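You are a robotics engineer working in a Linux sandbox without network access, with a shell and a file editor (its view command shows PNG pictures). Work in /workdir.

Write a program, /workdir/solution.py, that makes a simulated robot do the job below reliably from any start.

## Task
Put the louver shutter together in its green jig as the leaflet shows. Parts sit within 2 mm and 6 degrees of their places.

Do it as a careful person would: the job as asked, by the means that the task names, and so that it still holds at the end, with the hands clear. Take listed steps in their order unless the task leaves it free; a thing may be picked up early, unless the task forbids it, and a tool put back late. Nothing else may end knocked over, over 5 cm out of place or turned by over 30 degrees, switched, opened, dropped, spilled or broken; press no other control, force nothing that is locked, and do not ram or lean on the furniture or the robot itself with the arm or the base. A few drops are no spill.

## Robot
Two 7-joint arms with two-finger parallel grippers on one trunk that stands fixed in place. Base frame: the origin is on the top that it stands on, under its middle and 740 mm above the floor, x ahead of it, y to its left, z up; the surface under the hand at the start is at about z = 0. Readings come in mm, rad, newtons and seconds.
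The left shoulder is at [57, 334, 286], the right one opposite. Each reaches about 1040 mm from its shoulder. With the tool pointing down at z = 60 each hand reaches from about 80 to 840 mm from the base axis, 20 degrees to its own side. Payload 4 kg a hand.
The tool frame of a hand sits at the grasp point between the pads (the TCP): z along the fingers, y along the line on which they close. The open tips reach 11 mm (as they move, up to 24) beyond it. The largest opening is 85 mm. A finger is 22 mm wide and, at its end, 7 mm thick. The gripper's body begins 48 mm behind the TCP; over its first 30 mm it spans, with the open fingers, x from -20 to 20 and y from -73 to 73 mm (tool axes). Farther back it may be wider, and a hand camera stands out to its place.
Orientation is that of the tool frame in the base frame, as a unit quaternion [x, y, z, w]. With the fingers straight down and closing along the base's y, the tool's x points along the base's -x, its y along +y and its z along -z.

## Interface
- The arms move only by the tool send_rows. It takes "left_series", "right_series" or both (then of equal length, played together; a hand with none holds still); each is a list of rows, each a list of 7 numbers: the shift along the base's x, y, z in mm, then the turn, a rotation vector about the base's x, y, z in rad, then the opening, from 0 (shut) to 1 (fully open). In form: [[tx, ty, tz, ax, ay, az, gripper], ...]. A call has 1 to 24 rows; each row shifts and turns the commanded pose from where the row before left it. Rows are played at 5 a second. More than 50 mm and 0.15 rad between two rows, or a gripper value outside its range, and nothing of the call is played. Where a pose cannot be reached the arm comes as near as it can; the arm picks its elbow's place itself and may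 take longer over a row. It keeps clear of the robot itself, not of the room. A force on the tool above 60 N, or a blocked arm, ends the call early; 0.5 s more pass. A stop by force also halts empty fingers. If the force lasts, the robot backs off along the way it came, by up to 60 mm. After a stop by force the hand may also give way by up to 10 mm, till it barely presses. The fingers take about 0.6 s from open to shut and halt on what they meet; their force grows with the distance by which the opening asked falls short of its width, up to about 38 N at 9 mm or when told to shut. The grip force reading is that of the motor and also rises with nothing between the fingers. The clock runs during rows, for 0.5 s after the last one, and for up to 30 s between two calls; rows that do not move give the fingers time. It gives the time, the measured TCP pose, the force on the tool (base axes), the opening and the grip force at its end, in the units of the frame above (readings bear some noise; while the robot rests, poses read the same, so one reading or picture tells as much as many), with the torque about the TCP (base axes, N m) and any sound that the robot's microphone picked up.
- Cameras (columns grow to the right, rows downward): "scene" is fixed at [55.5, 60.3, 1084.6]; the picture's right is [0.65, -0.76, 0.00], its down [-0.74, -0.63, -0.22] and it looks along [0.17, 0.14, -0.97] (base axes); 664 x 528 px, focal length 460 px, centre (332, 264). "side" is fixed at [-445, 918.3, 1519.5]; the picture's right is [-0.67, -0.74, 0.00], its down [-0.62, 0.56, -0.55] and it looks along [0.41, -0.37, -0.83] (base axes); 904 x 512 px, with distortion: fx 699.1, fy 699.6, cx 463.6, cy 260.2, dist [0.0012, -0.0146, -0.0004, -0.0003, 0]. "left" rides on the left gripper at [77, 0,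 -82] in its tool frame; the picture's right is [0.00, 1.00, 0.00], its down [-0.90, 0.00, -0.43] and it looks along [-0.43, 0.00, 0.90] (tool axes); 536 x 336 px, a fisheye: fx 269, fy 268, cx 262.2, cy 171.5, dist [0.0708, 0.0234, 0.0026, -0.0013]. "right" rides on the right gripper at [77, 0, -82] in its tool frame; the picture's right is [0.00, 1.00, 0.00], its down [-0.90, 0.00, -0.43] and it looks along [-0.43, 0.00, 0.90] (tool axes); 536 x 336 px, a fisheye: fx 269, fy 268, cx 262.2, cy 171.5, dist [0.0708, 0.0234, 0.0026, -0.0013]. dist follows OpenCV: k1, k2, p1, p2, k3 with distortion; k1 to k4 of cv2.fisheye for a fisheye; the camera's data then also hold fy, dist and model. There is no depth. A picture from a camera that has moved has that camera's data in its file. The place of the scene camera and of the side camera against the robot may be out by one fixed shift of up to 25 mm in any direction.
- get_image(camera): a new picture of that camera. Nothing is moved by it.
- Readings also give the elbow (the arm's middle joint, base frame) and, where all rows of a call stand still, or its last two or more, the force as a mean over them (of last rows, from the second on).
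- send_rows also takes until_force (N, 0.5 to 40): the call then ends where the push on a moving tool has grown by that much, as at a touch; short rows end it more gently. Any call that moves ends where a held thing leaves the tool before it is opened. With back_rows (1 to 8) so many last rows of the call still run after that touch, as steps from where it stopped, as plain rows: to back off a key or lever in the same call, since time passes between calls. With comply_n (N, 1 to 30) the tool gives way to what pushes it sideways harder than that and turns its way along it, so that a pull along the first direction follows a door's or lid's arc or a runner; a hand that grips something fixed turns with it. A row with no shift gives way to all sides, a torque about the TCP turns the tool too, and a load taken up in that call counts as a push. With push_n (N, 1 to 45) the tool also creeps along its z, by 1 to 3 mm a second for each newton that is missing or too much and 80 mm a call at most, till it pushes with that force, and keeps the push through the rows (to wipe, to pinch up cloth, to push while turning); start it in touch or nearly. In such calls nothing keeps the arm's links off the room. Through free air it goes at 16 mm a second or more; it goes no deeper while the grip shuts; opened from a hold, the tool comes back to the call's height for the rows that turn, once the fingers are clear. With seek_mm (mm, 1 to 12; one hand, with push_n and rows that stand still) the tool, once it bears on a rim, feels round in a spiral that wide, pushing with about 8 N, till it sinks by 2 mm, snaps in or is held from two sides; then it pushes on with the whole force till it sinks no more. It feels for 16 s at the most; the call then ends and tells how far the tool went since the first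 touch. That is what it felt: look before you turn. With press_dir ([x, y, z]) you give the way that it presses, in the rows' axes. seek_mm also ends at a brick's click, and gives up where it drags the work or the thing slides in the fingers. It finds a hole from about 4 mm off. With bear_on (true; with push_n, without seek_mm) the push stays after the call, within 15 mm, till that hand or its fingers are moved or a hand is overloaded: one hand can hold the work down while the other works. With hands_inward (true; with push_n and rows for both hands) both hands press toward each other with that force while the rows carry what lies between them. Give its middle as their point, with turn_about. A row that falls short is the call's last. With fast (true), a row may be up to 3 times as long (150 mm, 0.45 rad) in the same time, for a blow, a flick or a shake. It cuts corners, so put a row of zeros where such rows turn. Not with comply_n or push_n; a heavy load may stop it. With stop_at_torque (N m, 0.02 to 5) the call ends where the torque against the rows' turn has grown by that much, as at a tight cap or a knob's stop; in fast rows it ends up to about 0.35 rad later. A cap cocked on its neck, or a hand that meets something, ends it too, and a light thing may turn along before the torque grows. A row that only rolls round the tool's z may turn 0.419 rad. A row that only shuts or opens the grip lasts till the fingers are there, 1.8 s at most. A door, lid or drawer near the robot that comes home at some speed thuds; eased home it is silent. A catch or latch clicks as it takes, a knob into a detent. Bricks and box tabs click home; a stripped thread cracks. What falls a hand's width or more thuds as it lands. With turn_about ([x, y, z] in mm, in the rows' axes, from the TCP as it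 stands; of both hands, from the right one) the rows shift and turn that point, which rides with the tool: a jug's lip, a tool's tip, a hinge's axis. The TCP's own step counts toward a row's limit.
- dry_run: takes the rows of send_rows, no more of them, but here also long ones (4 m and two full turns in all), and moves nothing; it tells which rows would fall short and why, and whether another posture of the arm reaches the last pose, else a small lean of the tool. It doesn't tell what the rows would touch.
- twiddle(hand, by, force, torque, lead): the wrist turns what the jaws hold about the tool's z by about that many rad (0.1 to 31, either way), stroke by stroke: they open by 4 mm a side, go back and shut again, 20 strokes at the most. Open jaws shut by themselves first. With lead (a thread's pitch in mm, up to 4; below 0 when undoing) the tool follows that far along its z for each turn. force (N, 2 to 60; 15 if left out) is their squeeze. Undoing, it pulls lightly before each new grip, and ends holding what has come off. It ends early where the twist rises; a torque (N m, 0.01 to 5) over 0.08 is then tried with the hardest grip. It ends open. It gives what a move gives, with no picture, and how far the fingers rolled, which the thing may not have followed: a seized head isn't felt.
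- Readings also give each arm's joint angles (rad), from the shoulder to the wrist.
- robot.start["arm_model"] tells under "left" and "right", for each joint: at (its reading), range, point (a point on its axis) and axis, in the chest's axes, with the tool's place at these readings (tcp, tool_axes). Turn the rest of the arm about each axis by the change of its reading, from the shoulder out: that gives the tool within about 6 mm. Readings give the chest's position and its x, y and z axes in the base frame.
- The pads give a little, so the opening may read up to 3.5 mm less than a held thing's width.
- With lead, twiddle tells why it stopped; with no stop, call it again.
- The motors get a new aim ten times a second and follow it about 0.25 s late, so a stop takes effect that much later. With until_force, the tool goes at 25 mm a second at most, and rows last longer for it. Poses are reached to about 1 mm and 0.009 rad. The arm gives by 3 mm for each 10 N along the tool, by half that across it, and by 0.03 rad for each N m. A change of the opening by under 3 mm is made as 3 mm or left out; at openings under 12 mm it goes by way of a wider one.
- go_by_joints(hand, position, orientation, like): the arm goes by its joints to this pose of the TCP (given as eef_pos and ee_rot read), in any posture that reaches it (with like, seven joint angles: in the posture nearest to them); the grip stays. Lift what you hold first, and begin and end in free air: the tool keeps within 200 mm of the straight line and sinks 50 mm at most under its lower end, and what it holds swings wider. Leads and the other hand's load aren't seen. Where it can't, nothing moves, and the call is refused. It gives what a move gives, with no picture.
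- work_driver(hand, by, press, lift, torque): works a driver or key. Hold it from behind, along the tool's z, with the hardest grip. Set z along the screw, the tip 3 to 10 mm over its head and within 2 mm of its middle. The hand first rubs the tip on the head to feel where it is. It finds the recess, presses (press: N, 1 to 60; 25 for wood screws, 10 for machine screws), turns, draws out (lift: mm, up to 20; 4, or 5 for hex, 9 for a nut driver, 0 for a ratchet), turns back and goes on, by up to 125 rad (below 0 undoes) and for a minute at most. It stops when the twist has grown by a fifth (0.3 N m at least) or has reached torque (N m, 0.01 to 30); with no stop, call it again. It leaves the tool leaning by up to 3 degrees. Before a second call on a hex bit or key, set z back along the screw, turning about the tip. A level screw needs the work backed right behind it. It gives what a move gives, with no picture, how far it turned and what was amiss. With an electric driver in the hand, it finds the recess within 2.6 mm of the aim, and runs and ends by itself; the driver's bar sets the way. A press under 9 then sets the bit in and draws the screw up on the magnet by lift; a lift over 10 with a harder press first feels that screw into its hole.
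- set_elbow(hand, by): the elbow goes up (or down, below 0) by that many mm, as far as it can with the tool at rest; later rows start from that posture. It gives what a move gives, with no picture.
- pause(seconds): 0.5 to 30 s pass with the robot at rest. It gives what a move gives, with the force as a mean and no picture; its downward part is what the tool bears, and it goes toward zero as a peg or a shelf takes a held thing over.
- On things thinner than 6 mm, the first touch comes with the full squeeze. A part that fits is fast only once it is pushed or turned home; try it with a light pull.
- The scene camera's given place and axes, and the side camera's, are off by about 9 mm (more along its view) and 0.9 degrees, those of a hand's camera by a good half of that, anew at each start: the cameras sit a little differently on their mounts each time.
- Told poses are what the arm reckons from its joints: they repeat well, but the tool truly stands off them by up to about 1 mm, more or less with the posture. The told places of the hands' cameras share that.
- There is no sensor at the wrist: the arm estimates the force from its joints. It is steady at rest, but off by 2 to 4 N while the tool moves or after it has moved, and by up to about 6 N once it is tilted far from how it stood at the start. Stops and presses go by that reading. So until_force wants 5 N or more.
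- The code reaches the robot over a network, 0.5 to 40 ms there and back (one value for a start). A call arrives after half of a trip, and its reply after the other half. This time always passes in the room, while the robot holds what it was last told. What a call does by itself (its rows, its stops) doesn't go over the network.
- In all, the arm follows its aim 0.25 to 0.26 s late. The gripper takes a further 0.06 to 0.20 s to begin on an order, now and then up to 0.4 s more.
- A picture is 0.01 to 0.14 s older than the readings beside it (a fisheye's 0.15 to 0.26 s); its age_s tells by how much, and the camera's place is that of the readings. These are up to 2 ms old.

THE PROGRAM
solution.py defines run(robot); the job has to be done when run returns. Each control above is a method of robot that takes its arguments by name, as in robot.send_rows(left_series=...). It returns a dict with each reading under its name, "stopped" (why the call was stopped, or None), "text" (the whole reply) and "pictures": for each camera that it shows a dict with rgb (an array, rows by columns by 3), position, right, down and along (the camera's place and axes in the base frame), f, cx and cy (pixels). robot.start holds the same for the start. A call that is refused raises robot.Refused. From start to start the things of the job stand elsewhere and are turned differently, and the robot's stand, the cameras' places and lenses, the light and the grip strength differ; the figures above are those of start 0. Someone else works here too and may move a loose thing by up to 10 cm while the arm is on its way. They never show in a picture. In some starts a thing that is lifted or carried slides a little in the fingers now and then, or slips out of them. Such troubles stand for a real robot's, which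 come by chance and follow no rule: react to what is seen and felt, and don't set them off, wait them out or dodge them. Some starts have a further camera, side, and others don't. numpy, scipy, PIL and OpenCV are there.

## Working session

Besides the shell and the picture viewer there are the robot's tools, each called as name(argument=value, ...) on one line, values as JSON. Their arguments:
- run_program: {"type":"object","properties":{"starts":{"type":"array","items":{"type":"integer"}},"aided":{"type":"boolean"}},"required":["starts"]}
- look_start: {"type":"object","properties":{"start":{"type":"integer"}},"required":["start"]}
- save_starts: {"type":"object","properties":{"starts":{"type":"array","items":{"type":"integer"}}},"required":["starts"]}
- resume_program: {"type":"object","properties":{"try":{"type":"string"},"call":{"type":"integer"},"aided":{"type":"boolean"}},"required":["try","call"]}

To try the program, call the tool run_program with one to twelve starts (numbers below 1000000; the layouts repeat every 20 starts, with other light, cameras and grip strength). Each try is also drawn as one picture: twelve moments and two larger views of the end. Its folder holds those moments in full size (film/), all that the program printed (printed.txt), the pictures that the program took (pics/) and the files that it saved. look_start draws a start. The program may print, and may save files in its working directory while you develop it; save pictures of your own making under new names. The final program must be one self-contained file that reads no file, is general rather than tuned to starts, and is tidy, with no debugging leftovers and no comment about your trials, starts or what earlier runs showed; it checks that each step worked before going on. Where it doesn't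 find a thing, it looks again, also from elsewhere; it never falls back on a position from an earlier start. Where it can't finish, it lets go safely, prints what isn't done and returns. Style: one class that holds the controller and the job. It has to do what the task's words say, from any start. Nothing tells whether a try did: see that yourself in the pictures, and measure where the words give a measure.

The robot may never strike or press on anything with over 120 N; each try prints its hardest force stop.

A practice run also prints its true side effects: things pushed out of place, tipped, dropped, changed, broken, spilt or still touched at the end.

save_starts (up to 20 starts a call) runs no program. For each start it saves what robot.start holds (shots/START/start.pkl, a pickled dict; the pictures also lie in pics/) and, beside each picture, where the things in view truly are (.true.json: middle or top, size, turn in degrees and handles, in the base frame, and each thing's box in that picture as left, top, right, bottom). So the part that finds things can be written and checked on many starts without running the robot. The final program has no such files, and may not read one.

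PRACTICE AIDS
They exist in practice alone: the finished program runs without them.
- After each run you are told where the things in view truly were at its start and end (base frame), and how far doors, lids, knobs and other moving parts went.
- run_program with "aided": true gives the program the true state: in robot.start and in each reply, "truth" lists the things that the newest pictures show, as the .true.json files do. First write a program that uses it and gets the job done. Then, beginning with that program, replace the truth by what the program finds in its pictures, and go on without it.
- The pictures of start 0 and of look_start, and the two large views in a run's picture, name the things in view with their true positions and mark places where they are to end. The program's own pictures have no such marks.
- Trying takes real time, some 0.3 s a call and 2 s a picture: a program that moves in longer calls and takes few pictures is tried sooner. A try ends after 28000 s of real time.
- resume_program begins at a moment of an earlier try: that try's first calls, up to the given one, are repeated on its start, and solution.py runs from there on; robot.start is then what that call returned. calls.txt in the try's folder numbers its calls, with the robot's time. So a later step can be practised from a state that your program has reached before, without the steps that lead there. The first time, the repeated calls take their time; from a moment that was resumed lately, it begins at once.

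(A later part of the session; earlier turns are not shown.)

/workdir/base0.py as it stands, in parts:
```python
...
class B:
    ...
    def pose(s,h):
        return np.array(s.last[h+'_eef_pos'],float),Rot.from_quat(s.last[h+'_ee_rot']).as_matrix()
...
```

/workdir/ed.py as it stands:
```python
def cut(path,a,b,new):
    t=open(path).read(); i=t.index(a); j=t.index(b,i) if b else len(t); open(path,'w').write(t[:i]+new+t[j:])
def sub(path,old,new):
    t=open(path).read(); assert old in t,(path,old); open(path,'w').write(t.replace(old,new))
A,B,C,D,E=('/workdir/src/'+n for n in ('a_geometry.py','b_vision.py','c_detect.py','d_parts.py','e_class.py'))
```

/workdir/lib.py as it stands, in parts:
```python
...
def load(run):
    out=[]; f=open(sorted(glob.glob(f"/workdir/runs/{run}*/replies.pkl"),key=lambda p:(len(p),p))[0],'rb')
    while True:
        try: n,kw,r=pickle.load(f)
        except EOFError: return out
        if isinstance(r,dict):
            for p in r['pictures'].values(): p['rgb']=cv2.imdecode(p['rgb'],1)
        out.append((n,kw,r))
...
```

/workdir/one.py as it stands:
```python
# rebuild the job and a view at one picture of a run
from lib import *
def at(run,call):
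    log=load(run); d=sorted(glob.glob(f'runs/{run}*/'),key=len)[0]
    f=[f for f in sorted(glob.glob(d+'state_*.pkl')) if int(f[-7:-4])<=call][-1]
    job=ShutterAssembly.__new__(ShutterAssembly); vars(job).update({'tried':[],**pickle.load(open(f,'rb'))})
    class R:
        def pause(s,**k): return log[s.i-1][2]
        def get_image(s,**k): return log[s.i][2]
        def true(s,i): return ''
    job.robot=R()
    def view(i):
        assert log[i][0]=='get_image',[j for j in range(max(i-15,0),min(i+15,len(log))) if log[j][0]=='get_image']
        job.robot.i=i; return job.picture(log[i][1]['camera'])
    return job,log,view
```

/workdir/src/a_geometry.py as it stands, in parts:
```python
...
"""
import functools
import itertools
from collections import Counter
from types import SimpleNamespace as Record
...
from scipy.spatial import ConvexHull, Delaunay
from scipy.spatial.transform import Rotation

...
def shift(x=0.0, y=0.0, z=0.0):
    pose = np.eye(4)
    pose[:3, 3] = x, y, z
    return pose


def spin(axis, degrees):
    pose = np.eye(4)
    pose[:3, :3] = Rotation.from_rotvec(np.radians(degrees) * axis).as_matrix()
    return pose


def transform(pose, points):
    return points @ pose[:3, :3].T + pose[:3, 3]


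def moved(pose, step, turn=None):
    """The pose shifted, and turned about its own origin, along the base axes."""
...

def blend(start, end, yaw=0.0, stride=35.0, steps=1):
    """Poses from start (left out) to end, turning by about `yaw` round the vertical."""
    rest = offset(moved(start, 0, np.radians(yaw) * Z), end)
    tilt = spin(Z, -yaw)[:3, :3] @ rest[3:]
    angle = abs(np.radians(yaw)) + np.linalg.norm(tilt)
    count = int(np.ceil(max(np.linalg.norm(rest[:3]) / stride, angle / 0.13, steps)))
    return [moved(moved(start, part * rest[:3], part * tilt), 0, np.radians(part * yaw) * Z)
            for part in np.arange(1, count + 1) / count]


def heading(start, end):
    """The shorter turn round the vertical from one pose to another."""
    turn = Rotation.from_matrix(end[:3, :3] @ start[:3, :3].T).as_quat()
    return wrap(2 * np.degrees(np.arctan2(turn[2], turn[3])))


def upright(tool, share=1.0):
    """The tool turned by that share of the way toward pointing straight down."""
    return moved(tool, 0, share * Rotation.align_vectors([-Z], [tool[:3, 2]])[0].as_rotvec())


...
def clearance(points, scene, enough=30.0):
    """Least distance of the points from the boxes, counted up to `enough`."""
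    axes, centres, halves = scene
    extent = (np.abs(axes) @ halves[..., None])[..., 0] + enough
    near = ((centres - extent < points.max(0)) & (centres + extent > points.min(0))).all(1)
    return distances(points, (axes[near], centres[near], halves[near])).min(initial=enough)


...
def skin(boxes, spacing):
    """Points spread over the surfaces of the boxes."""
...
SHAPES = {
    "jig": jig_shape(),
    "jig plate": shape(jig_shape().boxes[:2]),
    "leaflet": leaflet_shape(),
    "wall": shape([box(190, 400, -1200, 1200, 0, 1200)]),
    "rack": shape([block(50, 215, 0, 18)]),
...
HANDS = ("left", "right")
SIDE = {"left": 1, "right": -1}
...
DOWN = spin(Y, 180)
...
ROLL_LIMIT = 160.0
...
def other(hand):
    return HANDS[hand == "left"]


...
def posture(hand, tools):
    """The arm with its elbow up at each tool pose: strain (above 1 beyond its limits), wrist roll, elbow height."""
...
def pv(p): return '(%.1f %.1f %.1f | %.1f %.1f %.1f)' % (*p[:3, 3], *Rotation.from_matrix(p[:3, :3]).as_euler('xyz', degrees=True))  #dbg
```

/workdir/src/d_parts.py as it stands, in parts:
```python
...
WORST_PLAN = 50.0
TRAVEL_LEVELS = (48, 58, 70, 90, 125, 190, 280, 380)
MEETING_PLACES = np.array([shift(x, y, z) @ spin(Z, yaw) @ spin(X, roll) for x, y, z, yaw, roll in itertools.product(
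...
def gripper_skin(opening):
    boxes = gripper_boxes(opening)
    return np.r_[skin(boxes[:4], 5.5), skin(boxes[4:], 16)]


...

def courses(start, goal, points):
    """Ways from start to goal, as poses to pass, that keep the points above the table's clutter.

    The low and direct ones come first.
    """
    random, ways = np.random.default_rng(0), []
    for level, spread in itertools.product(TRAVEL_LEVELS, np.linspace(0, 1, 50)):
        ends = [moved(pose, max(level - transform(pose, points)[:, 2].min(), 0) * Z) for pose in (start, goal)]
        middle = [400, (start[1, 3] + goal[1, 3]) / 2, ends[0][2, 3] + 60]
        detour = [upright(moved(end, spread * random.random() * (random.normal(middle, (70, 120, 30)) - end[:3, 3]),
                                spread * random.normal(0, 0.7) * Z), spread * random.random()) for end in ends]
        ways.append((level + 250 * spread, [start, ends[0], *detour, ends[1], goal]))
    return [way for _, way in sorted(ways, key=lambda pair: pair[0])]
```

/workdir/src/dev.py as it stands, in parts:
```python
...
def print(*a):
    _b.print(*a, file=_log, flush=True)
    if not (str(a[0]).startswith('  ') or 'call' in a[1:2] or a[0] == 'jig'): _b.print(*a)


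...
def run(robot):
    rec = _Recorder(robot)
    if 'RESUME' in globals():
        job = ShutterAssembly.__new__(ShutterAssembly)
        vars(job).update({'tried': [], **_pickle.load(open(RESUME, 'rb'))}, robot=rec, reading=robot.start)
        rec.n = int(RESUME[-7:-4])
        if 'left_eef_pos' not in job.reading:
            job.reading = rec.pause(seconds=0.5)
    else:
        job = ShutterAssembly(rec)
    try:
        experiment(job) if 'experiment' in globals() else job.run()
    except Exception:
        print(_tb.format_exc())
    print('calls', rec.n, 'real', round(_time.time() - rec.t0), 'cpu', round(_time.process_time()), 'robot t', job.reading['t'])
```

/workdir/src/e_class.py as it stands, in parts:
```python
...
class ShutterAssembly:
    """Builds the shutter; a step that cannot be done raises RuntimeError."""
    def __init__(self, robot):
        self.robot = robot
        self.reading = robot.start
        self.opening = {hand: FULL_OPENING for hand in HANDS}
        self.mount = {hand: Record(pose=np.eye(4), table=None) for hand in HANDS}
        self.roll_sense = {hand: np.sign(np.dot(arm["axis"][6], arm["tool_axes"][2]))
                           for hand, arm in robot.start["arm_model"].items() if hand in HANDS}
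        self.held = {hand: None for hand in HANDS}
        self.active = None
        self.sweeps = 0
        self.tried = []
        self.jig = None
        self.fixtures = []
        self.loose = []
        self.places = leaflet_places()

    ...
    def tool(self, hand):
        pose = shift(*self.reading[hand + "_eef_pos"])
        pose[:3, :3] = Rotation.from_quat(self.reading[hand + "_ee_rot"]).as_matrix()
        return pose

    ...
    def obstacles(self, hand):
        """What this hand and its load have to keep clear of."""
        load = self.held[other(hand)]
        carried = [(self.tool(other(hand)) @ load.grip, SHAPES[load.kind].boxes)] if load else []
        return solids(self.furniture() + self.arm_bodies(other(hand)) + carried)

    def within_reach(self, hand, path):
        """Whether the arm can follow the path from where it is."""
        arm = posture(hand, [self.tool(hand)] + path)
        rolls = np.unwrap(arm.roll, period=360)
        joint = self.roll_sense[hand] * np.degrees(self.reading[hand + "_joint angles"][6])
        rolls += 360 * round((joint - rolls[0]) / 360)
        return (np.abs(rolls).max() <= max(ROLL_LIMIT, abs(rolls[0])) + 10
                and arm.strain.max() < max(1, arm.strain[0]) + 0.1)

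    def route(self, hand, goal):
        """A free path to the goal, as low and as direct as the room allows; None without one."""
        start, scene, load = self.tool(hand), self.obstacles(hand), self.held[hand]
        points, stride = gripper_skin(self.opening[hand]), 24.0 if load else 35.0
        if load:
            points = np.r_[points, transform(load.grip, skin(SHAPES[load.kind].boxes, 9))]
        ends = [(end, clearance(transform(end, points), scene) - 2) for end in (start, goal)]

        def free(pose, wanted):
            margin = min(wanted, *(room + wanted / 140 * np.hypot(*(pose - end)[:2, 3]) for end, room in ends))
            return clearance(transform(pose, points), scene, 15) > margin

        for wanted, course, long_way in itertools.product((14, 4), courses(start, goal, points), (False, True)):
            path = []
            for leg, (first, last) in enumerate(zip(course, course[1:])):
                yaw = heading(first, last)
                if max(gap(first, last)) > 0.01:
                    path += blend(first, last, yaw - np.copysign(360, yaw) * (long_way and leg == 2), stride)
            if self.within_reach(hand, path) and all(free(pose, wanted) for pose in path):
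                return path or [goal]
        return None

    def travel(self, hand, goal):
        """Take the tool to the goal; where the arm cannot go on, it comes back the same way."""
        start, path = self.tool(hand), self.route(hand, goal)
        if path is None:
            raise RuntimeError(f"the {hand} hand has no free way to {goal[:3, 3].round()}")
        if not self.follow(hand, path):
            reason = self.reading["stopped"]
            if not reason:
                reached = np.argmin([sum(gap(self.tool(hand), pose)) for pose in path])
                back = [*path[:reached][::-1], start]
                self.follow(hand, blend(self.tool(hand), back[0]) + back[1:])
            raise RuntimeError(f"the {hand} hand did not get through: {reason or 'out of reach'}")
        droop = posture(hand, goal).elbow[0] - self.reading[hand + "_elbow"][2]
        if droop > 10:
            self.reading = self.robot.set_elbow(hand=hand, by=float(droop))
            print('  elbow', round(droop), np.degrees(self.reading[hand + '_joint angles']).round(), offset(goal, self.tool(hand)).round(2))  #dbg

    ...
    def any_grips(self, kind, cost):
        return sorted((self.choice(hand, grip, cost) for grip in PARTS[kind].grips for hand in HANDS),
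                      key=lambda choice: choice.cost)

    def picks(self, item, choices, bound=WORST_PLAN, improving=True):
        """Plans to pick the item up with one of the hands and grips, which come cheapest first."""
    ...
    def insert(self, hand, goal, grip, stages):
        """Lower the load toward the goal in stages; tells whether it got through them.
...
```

run_program(starts=[0,9,13,14,15,17,18,19], aided=true)

```text
start 0: the program ran to its end; ended at 10 s after 5 calls; force stops 0; side effects: none; picture: runs/027_start0/film.png
truly, at the start (base frame, mm): hinge stile middle [205.0, 453.0, 14.0], turned 174.0 degrees; plain stile middle [284.0, 532.0, 14.0], turned 177.0 degrees; shutter rail middle [339.0, -200.0, 14.0], turned 176.0 degrees; cover strip middle [277.0, 590.0, 5.0], turned 0.0 degrees; shutter rail middle [520.0, -81.0, 14.0], turned -79.0 degrees; cover strip middle [319.0, 653.0, 5.0], turned 0.0 degrees; corner peg middle [336.0, -14.0, 19.0], turned 83.0 degrees; corner peg middle [262.0, 12.0, 19.0], turned 154.0 degrees; corner peg middle [366.0, -59.0, 19.0], turned 104.0 degrees; corner peg middle [349.0, 18.0, 19.0], turned -73.0 degrees; louver slat middle [202.0, -26.0, 22.0], turned -90.0 degrees; louver slat middle [202.0, -54.0, 22.0], turned -90.0 degrees; louver slat middle [202.0, -82.0, 22.0], turned -90.0 degrees; louver slat middle [202.0, -110.0, 22.0], turned -90.0 degrees; louver slat middle [202.0, -138.0, 22.0], turned -90.0 degrees; louver slat middle [202.0, -166.0, 22.0], turned -90.0 degrees
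truly, at the end (base frame, mm): hinge stile middle [205.0, 453.0, 14.0], turned 174.0 degrees; plain stile middle [284.0, 532.0, 14.0], turned 177.0 degrees; shutter rail middle [339.0, -200.0, 14.0], turned 176.0 degrees; cover strip middle [277.0, 590.0, 5.0], turned 0.0 degrees; shutter rail middle [520.0, -81.0, 14.0], turned -79.0 degrees; cover strip middle [319.0, 653.0, 5.0], turned 0.0 degrees; corner peg middle [336.0, -14.0, 19.0], turned 83.0 degrees; corner peg middle [262.0, 12.0, 19.0], turned 154.0 degrees; corner peg middle [366.0, -59.0, 19.0], turned 104.0 degrees; corner peg middle [349.0, 18.0, 19.0], turned -73.0 degrees; louver slat middle [202.0, -26.0, 22.0], turned -90.0 degrees; louver slat middle [202.0, -54.0, 22.0], turned -90.0 degrees; louver slat middle [202.0, -82.0, 22.0], turned -90.0 degrees; louver slat middle [202.0, -110.0, 22.0], turned -90.0 degrees; louver slat middle [202.0, -138.0, 22.0], turned -90.0 degrees; louver slat middle [202.0, -166.0, 22.0], turned -90.0 degrees
Giving up: the right hand has no free way to [ 200. -720.  320.].
The hands are not parked: the right hand has no free way to [ 200. -720.  320.].
Not done: hinge stile, plain stile, rail 1, rail 2, peg 1, peg 2, peg 3, peg 4, slat 1, slat 2, slat 3, slat 4, slat 5, slat 6, slat 7, cover 1, cover 2
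calls 5 real 7 cpu 5 robot t 9.7

start 9: the program ran to its end; ended at 11 s after 5 calls; force stops 0; side effects: none; picture: runs/027_start9/film.png
truly, at the start (base frame, mm): hinge stile middle [338.0, 385.0, 14.0], turned -178.0 degrees; plain stile middle [366.0, 469.0, 14.0], turned 175.0 degrees; shutter rail middle [430.0, -127.0, 14.0], turned 5.0 degrees; cover strip middle [308.0, 572.0, 5.0], turned 3.0 degrees; shutter rail middle [514.0, -182.0, 14.0], turned 1.0 degrees; cover strip middle [456.0, 641.0, 5.0], turned 5.0 degrees; corner peg middle [512.0, -34.0, 19.0], turned 132.0 degrees; corner peg middle [653.0, -71.0, 19.0], turned -27.0 degrees; corner peg middle [566.0, -178.0, 19.0], turned -16.0 degrees; corner peg middle [195.0, 26.0, 19.0], turned -59.0 degrees; louver slat middle [302.0, -76.0, 22.0], turned -90.0 degrees; louver slat middle [302.0, -104.0, 22.0], turned -90.0 degrees; louver slat middle [302.0, -132.0, 22.0], turned -90.0 degrees; louver slat middle [302.0, -160.0, 22.0], turned -90.0 degrees; louver slat middle [302.0, -188.0, 22.0], turned -90.0 degrees; louver slat middle [302.0, -216.0, 22.0], turned -90.0 degrees
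truly, at the end (base frame, mm): hinge stile middle [338.0, 385.0, 14.0], turned -178.0 degrees; plain stile middle [366.0, 469.0, 14.0], turned 175.0 degrees; shutter rail middle [430.0, -127.0, 14.0], turned 5.0 degrees; cover strip middle [308.0, 572.0, 5.0], turned 3.0 degrees; shutter rail middle [514.0, -182.0, 14.0], turned 1.0 degrees; cover strip middle [456.0, 641.0, 5.0], turned 5.0 degrees; corner peg middle [512.0, -34.0, 19.0], turned 132.0 degrees; corner peg middle [653.0, -71.0, 19.0], turned -27.0 degrees; corner peg middle [566.0, -178.0, 19.0], turned -16.0 degrees; corner peg middle [195.0, 26.0, 19.0], turned -59.0 degrees; louver slat middle [302.0, -76.0, 22.0], turned -90.0 degrees; louver slat middle [302.0, -104.0, 22.0], turned -90.0 degrees; louver slat middle [302.0, -132.0, 22.0], turned -90.0 degrees; louver slat middle [302.0, -160.0, 22.0], turned -90.0 degrees; louver slat middle [302.0, -188.0, 22.0], turned -90.0 degrees; louver slat middle [302.0, -216.0, 22.0], turned -90.0 degrees
Giving up: the right hand has no free way to [ 200. -720.  320.].
The hands are not parked: the right hand has no free way to [ 200. -720.  320.].
Not done: hinge stile, plain stile, rail 1, rail 2, peg 1, peg 2, peg 3, peg 4, slat 1, slat 2, slat 3, slat 4, slat 5, slat 6, slat 7, cover 1, cover 2
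calls 5 real 7 cpu 5 robot t 10.6

start 13: the program ran to its end; ended at 1718 s after 968 calls; force stops 0; side effects: none; picture: runs/027_start13/film.png
truly, at the start (base frame, mm): hinge stile middle [435.0, 272.0, 14.0], turned 180.0 degrees; plain stile middle [377.0, 325.0, 14.0], turned -180.0 degrees; shutter rail middle [428.0, -465.0, 14.0], turned 4.0 degrees; cover strip middle [358.0, 399.0, 5.0], turned 5.0 degrees; shutter rail middle [501.0, -300.0, 14.0], turned 5.0 degrees; cover strip middle [283.0, 480.0, 5.0], turned -178.0 degrees; corner peg middle [488.0, 117.0, 19.0], turned -47.0 degrees; corner peg middle [656.0, -258.0, 19.0], turned 135.0 degrees; corner peg middle [378.0, -179.0, 19.0], turned -79.0 degrees; corner peg middle [424.0, -284.0, 19.0], turned 31.0 degrees; louver slat middle [302.0, -226.0, 22.0], turned -90.0 degrees; louver slat middle [302.0, -254.0, 22.0], turned -90.0 degrees; louver slat middle [302.0, -282.0, 22.0], turned -90.0 degrees; louver slat middle [302.0, -310.0, 22.0], turned -90.0 degrees; louver slat middle [302.0, -338.0, 22.0], turned -90.0 degrees; louver slat middle [302.0, -366.0, 22.0], turned -90.0 degrees
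truly, at the end (base frame, mm): hinge stile middle [256.0, 20.0, 26.0], turned -90.0 degrees; plain stile middle [415.0, 20.0, 26.0], turned -90.0 degrees; shutter rail middle [337.0, -110.0, 26.0], turned 90.0 degrees; cover strip middle [358.0, 399.0, 5.0], turned 5.0 degrees; shutter rail middle [337.0, 150.0, 26.0], turned 90.0 degrees; cover strip middle [283.0, 480.0, 5.0], turned -178.0 degrees; corner peg middle [259.0, 149.0, 34.0], turned -33.0 degrees; corner peg middle [415.0, -110.0, 34.0], turned -88.0 degrees; corner peg middle [259.0, -110.0, 34.0], turned -34.0 degrees; corner peg middle [415.0, 149.0, 34.0], turned 148.0 degrees; louver slat middle [337.0, 106.0, 28.0], turned -90.0 degrees; louver slat middle [308.0, -265.0, 21.0], turned -90.0 degrees; louver slat middle [302.0, -282.0, 22.0], turned 179.0 degrees; louver slat middle [336.0, 77.0, 28.0], turned -90.0 degrees; louver slat middle [338.0, 48.0, 28.0], turned -90.0 degrees; louver slat middle [337.0, 19.0, 28.0], turned -90.0 degrees
peg 2: the left hand has no free way to [ 377. -180.   80.]
MISHAP at call 189 left (200.4 720.1 320.5 | 180.0 -0.3 59.8) {'peg'}
slat 1: the slat did not come up: stopped in row 3 (right hand): the held thing left the tool; the commanded pose is now the measured one
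MISHAP at call 305 right (311.1 -226.3 87.9 | 179.7 19.8 -0.2) {'slat'}
slat 1: the left hand has no free way to [ 308. -226.   82.]
MISHAP at call 329 left (200.2 720.1 319.1 | 179.9 -0.1 59.8) {'slat'}
slat 2: the right hand did not get through: stopped in row 1 (right hand): the held thing left the tool; the commanded pose is now the measured one
MISHAP at call 417 right (310.8 -254.4 98.1 | 179.9 20.3 -0.1) {'slat'}
slat 2: the left hand has no free way to [ 296. -282.   82.]
MISHAP at call 465 left (200.6 719.5 319.7 | -179.9 -0.1 60.0) {'slat'}
slat 6: no slat is to be seen
MISHAP at call 625 right (342.0 -57.5 99.8 | 179.8 0.4 4.6) {'slat'}
slat 6: no slat is to be seen
MISHAP at call 678 right (381.8 -550.6 319.6 | 179.9 0.1 -114.7) {'slat'}
slat 6: the fingers did not get the slat
MISHAP at call 742 right (337.8 -262.7 81.1 | -179.9 14.4 1.7) {'slat'}
slat 6: no slat is to be seen
MISHAP at call 780 right (330.2 -679.5 320.4 | -179.9 0.0 -45.0) {'slat'}
slat 6: no slat is to be seen
MISHAP at call 827 right (380.0 -550.1 319.8 | 179.8 -0.0 -115.0) {'slat'}
slat 6: no slat is to be seen
MISHAP at call 873 right (359.7 -620.2 320.1 | 179.9 0.1 -79.8) {'slat'}
slat 6: no slat is to be seen
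MISHAP at call 911 right (330.3 -679.6 319.9 | -179.9 0.3 -45.2) {'slat'}
slat 6: the left hand has no free way to [ 261. -264.   80.]
MISHAP at call 966 left (200.1 720.8 320.0 | 179.8 0.1 60.1) {'slat'}
Giving up: slat 6 could not be put in.
Not done: slat 6, slat 7, cover 1, cover 2
calls 968 real 889 cpu 255 robot t 1718.3

start 14: the program ran to its end; ended at 870 s after 569 calls; force stops 0; side effects: none; picture: runs/027_start14/film.png
truly, at the start (base frame, mm): hinge stile middle [370.0, 258.0, 14.0], turned 175.0 degrees; plain stile middle [490.0, 334.0, 14.0], turned 178.0 degrees; shutter rail middle [308.0, -496.0, 14.0], turned 61.0 degrees; cover strip middle [357.0, 398.0, 5.0], turned 0.0 degrees; shutter rail middle [481.0, -373.0, 14.0], turned 14.0 degrees; cover strip middle [254.0, 484.0, 5.0], turned 8.0 degrees; corner peg middle [465.0, 50.0, 19.0], turned -127.0 degrees; corner peg middle [489.0, 173.0, 19.0], turned -140.0 degrees; corner peg middle [620.0, -322.0, 19.0], turned -87.0 degrees; corner peg middle [490.0, 97.0, 19.0], turned 158.0 degrees; louver slat middle [302.0, -226.0, 22.0], turned -90.0 degrees; louver slat middle [302.0, -254.0, 22.0], turned -90.0 degrees; louver slat middle [302.0, -282.0, 22.0], turned -90.0 degrees; louver slat middle [302.0, -310.0, 22.0], turned -90.0 degrees; louver slat middle [302.0, -338.0, 22.0], turned -90.0 degrees; louver slat middle [302.0, -366.0, 22.0], turned -90.0 degrees
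truly, at the end (base frame, mm): hinge stile middle [256.0, 20.0, 26.0], turned -90.0 degrees; plain stile middle [415.0, 20.0, 26.0], turned -90.0 degrees; shutter rail middle [337.0, -110.0, 26.0], turned 90.0 degrees; cover strip middle [415.0, 19.0, 45.0], turned -90.0 degrees; shutter rail middle [338.0, 150.0, 26.0], turned 90.0 degrees; cover strip middle [258.0, 19.0, 45.0], turned -90.0 degrees; corner peg middle [259.0, 150.0, 34.0], turned -101.0 degrees; corner peg middle [415.0, 150.0, 34.0], turned -123.0 degrees; corner peg middle [416.0, -110.0, 34.0], turned -11.0 degrees; corner peg middle [259.0, -110.0, 34.0], turned 123.0 degrees; louver slat middle [337.0, 107.0, 28.0], turned -90.0 degrees; louver slat middle [337.0, 78.0, 28.0], turned -90.0 degrees; louver slat middle [338.0, 49.0, 28.0], turned -90.0 degrees; louver slat middle [337.0, 20.0, 28.0], turned -90.0 degrees; louver slat middle [338.0, -9.0, 28.0], turned -90.0 degrees; louver slat middle [338.0, -38.0, 28.0], turned -90.0 degrees
hinge stile: the left hand has no free way to [200. 720. 320.]
MISHAP at call 58 left (336.7 21.1 199.6 | 180.0 0.2 62.1) set()
hinge stile: the left hand has no free way to [200. 720. 320.]
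MISHAP at call 71 left (336.8 20.8 199.3 | 179.6 -0.0 61.8) set()
hinge stile: the left hand has no free way to [200. 720. 320.]
MISHAP at call 84 left (336.8 20.8 199.5 | -179.9 -0.2 62.0) set()
The shutter is together.
calls 569 real 474 cpu 62 robot t 869.5

start 15: the program ran to its end; ended at 972 s after 657 calls; force stops 0; side effects: none; picture: runs/027_start15/film.png
truly, at the start (base frame, mm): hinge stile middle [395.0, 255.0, 14.0], turned 178.0 degrees; plain stile middle [518.0, 338.0, 14.0], turned 1.0 degrees; shutter rail middle [458.0, -273.0, 14.0], turned 6.0 degrees; cover strip middle [386.0, 399.0, 5.0], turned -3.0 degrees; shutter rail middle [260.0, -482.0, 14.0], turned -64.0 degrees; cover strip middle [300.0, 505.0, 5.0], turned -1.0 degrees; corner peg middle [465.0, -149.0, 19.0], turned 127.0 degrees; corner peg middle [315.0, -162.0, 19.0], turned -150.0 degrees; corner peg middle [504.0, 143.0, 19.0], turned 161.0 degrees; corner peg middle [519.0, -338.0, 19.0], turned -89.0 degrees; louver slat middle [302.0, -226.0, 22.0], turned -90.0 degrees; louver slat middle [302.0, -254.0, 22.0], turned -90.0 degrees; louver slat middle [302.0, -282.0, 22.0], turned -90.0 degrees; louver slat middle [302.0, -310.0, 22.0], turned -90.0 degrees; louver slat middle [302.0, -338.0, 22.0], turned -90.0 degrees; louver slat middle [302.0, -366.0, 22.0], turned -90.0 degrees
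truly, at the end (base frame, mm): hinge stile middle [256.0, 21.0, 26.0], turned -90.0 degrees; plain stile middle [415.0, 20.0, 26.0], turned -90.0 degrees; shutter rail middle [338.0, 151.0, 26.0], turned -90.0 degrees; cover strip middle [416.0, 19.0, 45.0], turned -90.0 degrees; shutter rail middle [338.0, -110.0, 26.0], turned -90.0 degrees; cover strip middle [259.0, 20.0, 45.0], turned -90.0 degrees; corner peg middle [415.0, 150.0, 34.0], turned -146.0 degrees; corner peg middle [259.0, -110.0, 34.0], turned -145.0 degrees; corner peg middle [259.0, 151.0, 34.0], turned 169.0 degrees; corner peg middle [416.0, -110.0, 34.0], turned -101.0 degrees; louver slat middle [337.0, 107.0, 28.0], turned -90.0 degrees; louver slat middle [338.0, 78.0, 28.0], turned -90.0 degrees; louver slat middle [338.0, 49.0, 28.0], turned -90.0 degrees; louver slat middle [338.0, 20.0, 28.0], turned -90.0 degrees; louver slat middle [338.0, -9.0, 28.0], turned -90.0 degrees; louver slat middle [338.0, -38.0, 28.0], turned -90.0 degrees
hinge stile: the left hand has no free way to [200. 720. 320.]
MISHAP at call 58 left (336.9 20.5 199.8 | 179.7 0.0 61.8) set()
hinge stile: the left hand has no free way to [200. 720. 320.]
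MISHAP at call 70 left (337.1 20.7 200.1 | -179.9 0.5 61.8) set()
plain stile: the plain stile is not where it was
MISHAP at call 113 left (517.0 338.4 78.6 | 179.8 0.2 1.3) {'plain stile'}
peg 2: the left hand has no free way to [ 315. -161.   80.]
MISHAP at call 244 left (201.5 720.8 318.3 | 179.8 -0.3 59.6) {'peg'}
The shutter is together.
calls 657 real 521 cpu 71 robot t 972.1

start 17: the program ran to its end; ended at 1050 s after 671 calls; force stops 0; side effects: none; picture: runs/027_start17/film.png
truly, at the start (base frame, mm): hinge stile middle [331.0, 248.0, 14.0], turned -180.0 degrees; plain stile middle [357.0, 326.0, 14.0], turned 179.0 degrees; shutter rail middle [595.0, -239.0, 14.0], turned -98.0 degrees; cover strip middle [310.0, 379.0, 5.0], turned 0.0 degrees; shutter rail middle [491.0, -408.0, 14.0], turned 37.0 degrees; cover strip middle [440.0, 512.0, 5.0], turned -15.0 degrees; corner peg middle [503.0, 102.0, 19.0], turned -163.0 degrees; corner peg middle [524.0, 207.0, 19.0], turned 157.0 degrees; corner peg middle [492.0, 44.0, 19.0], turned 122.0 degrees; corner peg middle [157.0, -205.0, 19.0], turned 68.0 degrees; louver slat middle [302.0, -226.0, 22.0], turned -90.0 degrees; louver slat middle [302.0, -254.0, 22.0], turned -90.0 degrees; louver slat middle [302.0, -282.0, 22.0], turned -90.0 degrees; louver slat middle [302.0, -310.0, 22.0], turned -90.0 degrees; louver slat middle [302.0, -338.0, 22.0], turned -90.0 degrees; louver slat middle [302.0, -366.0, 22.0], turned -90.0 degrees
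truly, at the end (base frame, mm): hinge stile middle [256.0, 20.0, 26.0], turned -90.0 degrees; plain stile middle [415.0, 20.0, 26.0], turned -90.0 degrees; shutter rail middle [338.0, -110.0, 26.0], turned 90.0 degrees; cover strip middle [415.0, 20.0, 45.0], turned -89.0 degrees; shutter rail middle [336.0, 150.0, 26.0], turned 90.0 degrees; cover strip middle [259.0, 20.0, 45.0], turned -90.0 degrees; corner peg middle [259.0, 151.0, 34.0], turned -146.0 degrees; corner peg middle [415.0, 150.0, 34.0], turned 169.0 degrees; corner peg middle [260.0, -110.0, 34.0], turned 79.0 degrees; corner peg middle [416.0, -111.0, 34.0], turned 78.0 degrees; louver slat middle [337.0, 107.0, 28.0], turned -90.0 degrees; louver slat middle [338.0, 78.0, 28.0], turned -90.0 degrees; louver slat middle [337.0, 49.0, 28.0], turned -90.0 degrees; louver slat middle [338.0, 20.0, 28.0], turned -90.0 degrees; louver slat middle [338.0, -9.0, 28.0], turned -90.0 degrees; louver slat middle [337.0, -38.0, 28.0], turned -90.0 degrees
hinge stile: the left hand has no free way to [200. 720. 320.]
MISHAP at call 57 left (336.7 20.7 199.8 | 179.9 0.3 61.7) set()
hinge stile: the left hand has no free way to [200. 720. 320.]
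MISHAP at call 70 left (336.8 20.8 199.5 | 179.9 0.1 62.0) set()
hinge stile: the left hand has no free way to [200. 720. 320.]
MISHAP at call 82 left (336.8 21.2 199.9 | 179.8 0.4 61.8) set()
hinge stile: the left hand has no free way to [200. 720. 320.]
MISHAP at call 95 left (336.7 21.2 199.4 | 179.9 0.1 61.8) set()
peg 2: the left hand has no free way to [ 155. -205.   80.]
MISHAP at call 256 left (199.6 720.1 320.9 | 179.8 -0.0 60.0) {'peg'}
The shutter is together.
calls 671 real 563 cpu 81 robot t 1050.1

start 18: the program ran to its end; ended at 1004 s after 674 calls; force stops 0; side effects: none; picture: runs/027_start18/film.png
truly, at the start (base frame, mm): hinge stile middle [371.0, 126.0, 14.0], turned -6.0 degrees; plain stile middle [261.0, 232.0, 14.0], turned 178.0 degrees; shutter rail middle [432.0, -410.0, 14.0], turned 0.0 degrees; cover strip middle [359.0, 291.0, 5.0], turned -2.0 degrees; shutter rail middle [494.0, -397.0, 14.0], turned -179.0 degrees; cover strip middle [375.0, 394.0, 5.0], turned -2.0 degrees; corner peg middle [461.0, 214.0, 19.0], turned 165.0 degrees; corner peg middle [453.0, -555.0, 19.0], turned 28.0 degrees; corner peg middle [392.0, -432.0, 19.0], turned -63.0 degrees; corner peg middle [488.0, 4.0, 19.0], turned 136.0 degrees; louver slat middle [302.0, -326.0, 22.0], turned -90.0 degrees; louver slat middle [302.0, -354.0, 22.0], turned -90.0 degrees; louver slat middle [302.0, -382.0, 22.0], turned -90.0 degrees; louver slat middle [302.0, -410.0, 22.0], turned -90.0 degrees; louver slat middle [302.0, -438.0, 22.0], turned -90.0 degrees; louver slat middle [302.0, -466.0, 22.0], turned -90.0 degrees
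truly, at the end (base frame, mm): hinge stile middle [256.0, -80.0, 26.0], turned -90.0 degrees; plain stile middle [416.0, -80.0, 26.0], turned -90.0 degrees; shutter rail middle [336.0, 50.0, 26.0], turned 90.0 degrees; cover strip middle [415.0, -81.0, 45.0], turned -90.0 degrees; shutter rail middle [337.0, -210.0, 26.0], turned -90.0 degrees; cover strip middle [259.0, -78.0, 45.0], turned -89.0 degrees; corner peg middle [415.0, 50.0, 34.0], turned -169.0 degrees; corner peg middle [415.0, -211.0, 34.0], turned 56.0 degrees; corner peg middle [259.0, -209.0, 34.0], turned -33.0 degrees; corner peg middle [258.0, 51.0, 34.0], turned 124.0 degrees; louver slat middle [338.0, 7.0, 28.0], turned -90.0 degrees; louver slat middle [338.0, -22.0, 28.0], turned -90.0 degrees; louver slat middle [338.0, -51.0, 28.0], turned -90.0 degrees; louver slat middle [338.0, -80.0, 28.0], turned -90.0 degrees; louver slat middle [338.0, -109.0, 28.0], turned -90.0 degrees; louver slat middle [338.0, -138.0, 28.0], turned -90.0 degrees
hinge stile: the hinge stile did not come up: stopped in row 4 (left hand): the held thing left the tool; the commanded pose is now the measured one
MISHAP at call 64 left (361.5 129.4 85.8 | 180.0 12.2 -5.8) {'hinge stile'}
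hinge stile: the right hand has no free way to [350. 131.  80.]
MISHAP at call 78 right (198.5 -720.6 320.5 | -180.0 -0.3 -59.8) {'hinge stile'}
rail 2: the rail did not come up: stopped in row 4 (right hand): the held thing left the tool; the commanded pose is now the measured one
MISHAP at call 206 right (493.3 -401.2 81.2 | -179.8 11.8 -89.2) {'rail'}
cover 2: it is not in its place
MISHAP at call 649 left (259.2 -78.8 100.0 | -179.9 -0.2 -89.8) {'cover'}
The hands are not parked: the left hand has no free way to [200. 720. 320.].
The shutter is together.
calls 674 real 561 cpu 78 robot t 1003.8

start 19: the program ran to its end; ended at 972 s after 652 calls; force stops 0; side effects: none; picture: runs/027_start19/film.png
truly, at the start (base frame, mm): hinge stile middle [360.0, 241.0, 14.0], turned -178.0 degrees; plain stile middle [319.0, 317.0, 14.0], turned 176.0 degrees; shutter rail middle [369.0, -475.0, 14.0], turned 106.0 degrees; cover strip middle [361.0, 381.0, 5.0], turned 1.0 degrees; shutter rail middle [515.0, -344.0, 14.0], turned -179.0 degrees; cover strip middle [334.0, 477.0, 5.0], turned 170.0 degrees; corner peg middle [495.0, 112.0, 19.0], turned 116.0 degrees; corner peg middle [415.0, -343.0, 19.0], turned 173.0 degrees; corner peg middle [363.0, -177.0, 19.0], turned -70.0 degrees; corner peg middle [629.0, -282.0, 19.0], turned 155.0 degrees; louver slat middle [302.0, -226.0, 22.0], turned -90.0 degrees; louver slat middle [302.0, -254.0, 22.0], turned -90.0 degrees; louver slat middle [302.0, -282.0, 22.0], turned -90.0 degrees; louver slat middle [302.0, -310.0, 22.0], turned -90.0 degrees; louver slat middle [302.0, -338.0, 22.0], turned -90.0 degrees; louver slat middle [302.0, -366.0, 22.0], turned -90.0 degrees
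truly, at the end (base frame, mm): hinge stile middle [256.0, 20.0, 26.0], turned -90.0 degrees; plain stile middle [415.0, 20.0, 26.0], turned -90.0 degrees; shutter rail middle [338.0, -110.0, 26.0], turned 90.0 degrees; cover strip middle [416.0, 21.0, 45.0], turned -90.0 degrees; shutter rail middle [337.0, 151.0, 26.0], turned -90.0 degrees; cover strip middle [260.0, 21.0, 45.0], turned 90.0 degrees; corner peg middle [259.0, 150.0, 34.0], turned 124.0 degrees; corner peg middle [416.0, -110.0, 34.0], turned 172.0 degrees; corner peg middle [259.0, -110.0, 34.0], turned -33.0 degrees; corner peg middle [415.0, 150.0, 34.0], turned -146.0 degrees; louver slat middle [337.0, 107.0, 28.0], turned -90.0 degrees; louver slat middle [337.0, 78.0, 28.0], turned -90.0 degrees; louver slat middle [337.0, 49.0, 28.0], turned -90.0 degrees; louver slat middle [338.0, 20.0, 28.0], turned -90.0 degrees; louver slat middle [338.0, -9.0, 28.0], turned -90.0 degrees; louver slat middle [337.0, -38.0, 28.0], turned -90.0 degrees
hinge stile: the left hand has no free way to [200. 720. 320.]
MISHAP at call 57 left (338.2 20.8 200.9 | 180.0 0.2 61.8) set()
hinge stile: the left hand has no free way to [200. 720. 320.]
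MISHAP at call 70 left (339.2 21.2 199.5 | 179.9 0.1 62.1) set()
hinge stile: the left hand has no free way to [200. 720. 320.]
MISHAP at call 82 left (338.7 21.0 199.7 | 179.8 0.1 62.0) set()
peg 2: the left hand has no free way to [ 363. -176.   80.]
MISHAP at call 239 left (200.5 719.0 319.1 | 179.8 -0.3 59.9) {'peg'}
The shutter is together.
calls 652 real 526 cpu 73 robot t 971.6
```

```bash
cd /workdir; cp -r src /tmp/src_v3; cat > /tmp/e.py <<'EOF'
import sys; sys.path.insert(0,'/workdir')
from ed import *
sub(A,'import functools\n','import functools\nimport heapq\n')
cut(A,'    count = int(np.ceil(max(np.linalg.norm(rest[:3]) / stride','def heading(','''    count = int(np.ceil(max(np.linalg.norm(rest[:3]) / stride, angle / 0.13, 1)))
    shares = np.arange(1, count + 1)[:, None] / count
    turns = Rotation.from_rotvec(shares * np.radians(yaw) * Z) * Rotation.from_rotvec(shares * tilt)
    poses = np.tile(start, (count, 1, 1))
    poses[:, :3, :3] = turns.as_matrix() @ start[:3, :3]
    poses[:, :3, 3] += shares * rest[:3]
    return list(poses)


''')
sub(A,'stride=35.0, steps=1)','stride=35.0)')
cut(D,'def courses(',None,'''def waypoints(start, goal, points):
    """Poses by which a way may lead, with the points above the table's clutter.

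    They come in three groups: straight over the start, anywhere between, straight over the goal.
    """
    random = np.random.default_rng(0)

    def lifted(pose, level):
        return moved(pose, max(level - transform(pose, points)[:, 2].min(), 0) * Z)

    def strayed(end, spread):
        target = random.normal(430, 90), random.uniform(*sorted((start[1, 3], goal[1, 3]))) + random.normal(0, 40), end[2, 3]
        return upright(moved(end, spread * (target - end[:3, 3]), spread * random.normal(0, 1.2) * Z),
                       min(2 * spread * random.random(), 1))

    def over(end):
        return list({pose[2, 3]: pose for pose in (lifted(end, level) for level in TRAVEL_LEVELS)}.values())

    return over(start), [lifted(strayed(end, spread), level) for level, end, spread in itertools.product(
        TRAVEL_LEVELS, (start, goal), np.linspace(0.1, 1, 12))], over(goal)


def find_way(hand, start, goal, groups, leg):
    """Best-first search for a short way by the waypoints; `leg` gives the path from pose to pose, or None."""
    first, between, last = ([pose for pose in group if leg(pose, pose)] for group in groups)
    poses = np.array([start, *first, *between, *last, goal])
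    features = np.c_[poses[:, :3, 3], 100 * poses[:, :3, 2], 1.5 * posture(hand, poses).roll]
    spans, end = cdist(features, features) + 1, len(poses) - 1
    queue, paths = [(spans[0, n] + spans[n, end], spans[0, n], 0, n) for n in range(1, len(first) + 1)], {0: []}
    heapq.heapify(queue)
    for _ in range(LEGS_TRIED):
        while queue and queue[0][3] in paths:
            heapq.heappop(queue)
        if not queue:
            break
        _, length, before, here = heapq.heappop(queue)
        path = leg(poses[before], poses[here])
        if path:
            paths[here] = paths[before] + path
            if here == end:
                return paths[here]
            for n in range(1, end + (here >= end - len(last))):
                onward = length + spans[here, n] + 30
                heapq.heappush(queue, (onward + 1.2 * spans[n, end], onward, here, n))
    return None
''')
sub(D,'TRAVEL_LEVELS =','LEGS_TRIED = 2500\nTRAVEL_LEVELS =')
sub(A,'from scipy.spatial.transform','from scipy.spatial.distance import cdist\nfrom scipy.spatial.transform')
cut(E,'    def within_reach(','    def travel(','''    def route(self, hand, goal):
        """A free path to the goal, as low and as direct as arm and room allow; None without one."""
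        start, scene, load = self.tool(hand), self.obstacles(hand), self.held[hand]
        points, stride = gripper_skin(self.opening[hand]), 24.0 if load else 35.0
        if load:
            points = np.r_[points, transform(load.grip, skin(SHAPES[load.kind].boxes, 9))]
        ends = [(end, clearance(transform(end, points), scene) - 2) for end in (start, goal)]
        now = posture(hand, start)

        def free(pose, wanted):
            margin = min(wanted, *(room + wanted / 140 * np.hypot(*(pose - end)[:2, 3]) for end, room in ends))
            return clearance(transform(pose, points), scene, 15) > margin

        def leg(first, last, wanted):
            yaw = heading(first, last)
            for turn in (yaw, yaw - np.copysign(360, yaw)):
                path = blend(first, last, turn, stride)
                arm = posture(hand, [first] + path)
                if np.abs(np.diff(arm.roll)).max() < 180:
                    within_reach = (np.abs(arm.roll).max() < max(ROLL_LIMIT + 8, abs(now.roll[0]) + 3)
                                    and arm.strain.max() < max(1, now.strain[0]) + 0.1)
                    return path if within_reach and all(free(pose, wanted) for pose in path[::-4] + path) else None
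            return None

        groups = waypoints(start, goal, points)
        for wanted in (14, 4):
            path = find_way(hand, start, goal, groups, functools.partial(leg, wanted=wanted))
            if path:
                return path
        return None

''')
cut(E,'        self.roll_sense =','        self.held = {hand: None','')
EOF
python3 /tmp/e.py; cat > /tmp/rt.py <<'EOF'
import sys; sys.path.insert(0,'/workdir')
from one import *
# all travels of a run, re-planned
def test(run):
    log=load(run); d=sorted(glob.glob(f'/workdir/runs/{run}*/'),key=len)[0]
    out=[]
    for f in sorted(glob.glob(d+'state_*.pkl'))[::3]:
        job=ShutterAssembly.__new__(ShutterAssembly); vars(job).update(pickle.load(open(f,'rb')))
        c=int(f[-7:-4]); 
        while 'left_eef_pos' not in log[c][2]: c-=1
        if any(job.held.values()): continue
        for h in HANDS:
            def put(h,p):
                job.reading[h+'_eef_pos']=p[:3,3]; job.reading[h+'_ee_rot']=Rotation.from_matrix(p[:3,:3]).as_quat()
            job.reading=dict(log[c][2]); o=other(h)
            put(o,shift(200,720*SIDE[o],320)@spin(Z,240*SIDE[o])@DOWN); job.reading[o+'_elbow']=[130,450*SIDE[o],690]
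            rest=shift(200,720*SIDE[h],320)@spin(Z,240*SIDE[h])@DOWN
            job.opening[h]=50.
            for it in job.loose[::2]:
                for p in job.picks(it,[x for x in job.any_grips(it.kind,0) if x.hand==h])[:1]:
                    g=moved(p.stance.tool,50*p.stance.way)
                    for a,b in ((rest,g),(g,rest)):
                        put(h,a); t0=time.process_time(); r=job.route(h,b); out.append((r is not None,time.process_time()-t0,len(r or [])))
                        if r is None or out[-1][1]>2: print(run,c,h,pv(g),out[-1])
    out=np.array(out); print(run,len(out),out.mean(0),out.max(0))
for r in sys.argv[1:]: test(r)
EOF
timeout 550 python3 /tmp/rt.py 027_start17 024_start0
```

```text
027_start17 148 [ 1.    0.26 28.06] [ 1.   0.9 50. ]Traceback (most recent call last):
  File "/tmp/rt.py", line 26, in <module>
    for r in sys.argv[1:]: test(r)
                           ~~~~^^^
  File "/tmp/rt.py", line 20, in test
    for p in job.picks(it,[x for x in job.any_grips(it.kind,0) if x.hand==h])[:1]:
                                      ~~~~~~~~~~~~~^^^^^^^^^^^
  File "/workdir/src/e_class.py", line 318, in any_grips
    return sorted((self.choice(hand, grip, cost) for grip in PARTS[kind].grips for hand in HANDS),
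                  key=lambda choice: choice.cost)
  File "/workdir/src/e_class.py", line 318, in <genexpr>
    return sorted((self.choice(hand, grip, cost) for grip in PARTS[kind].grips for hand in HANDS),
                   ~~~~~~~~~~~^^^^^^^^^^^^^^^^^^
  File "/workdir/src/e_class.py", line 303, in choice
    wear = sum(RETRY_COST * (1 + (earlier.grip is grip)) for earlier in self.tried if earlier.hand == hand)
                                                                        ^^^^^^^^^^
AttributeError: 'ShutterAssembly' object has no attribute 'tried'. Did you mean: 'trim'?
```

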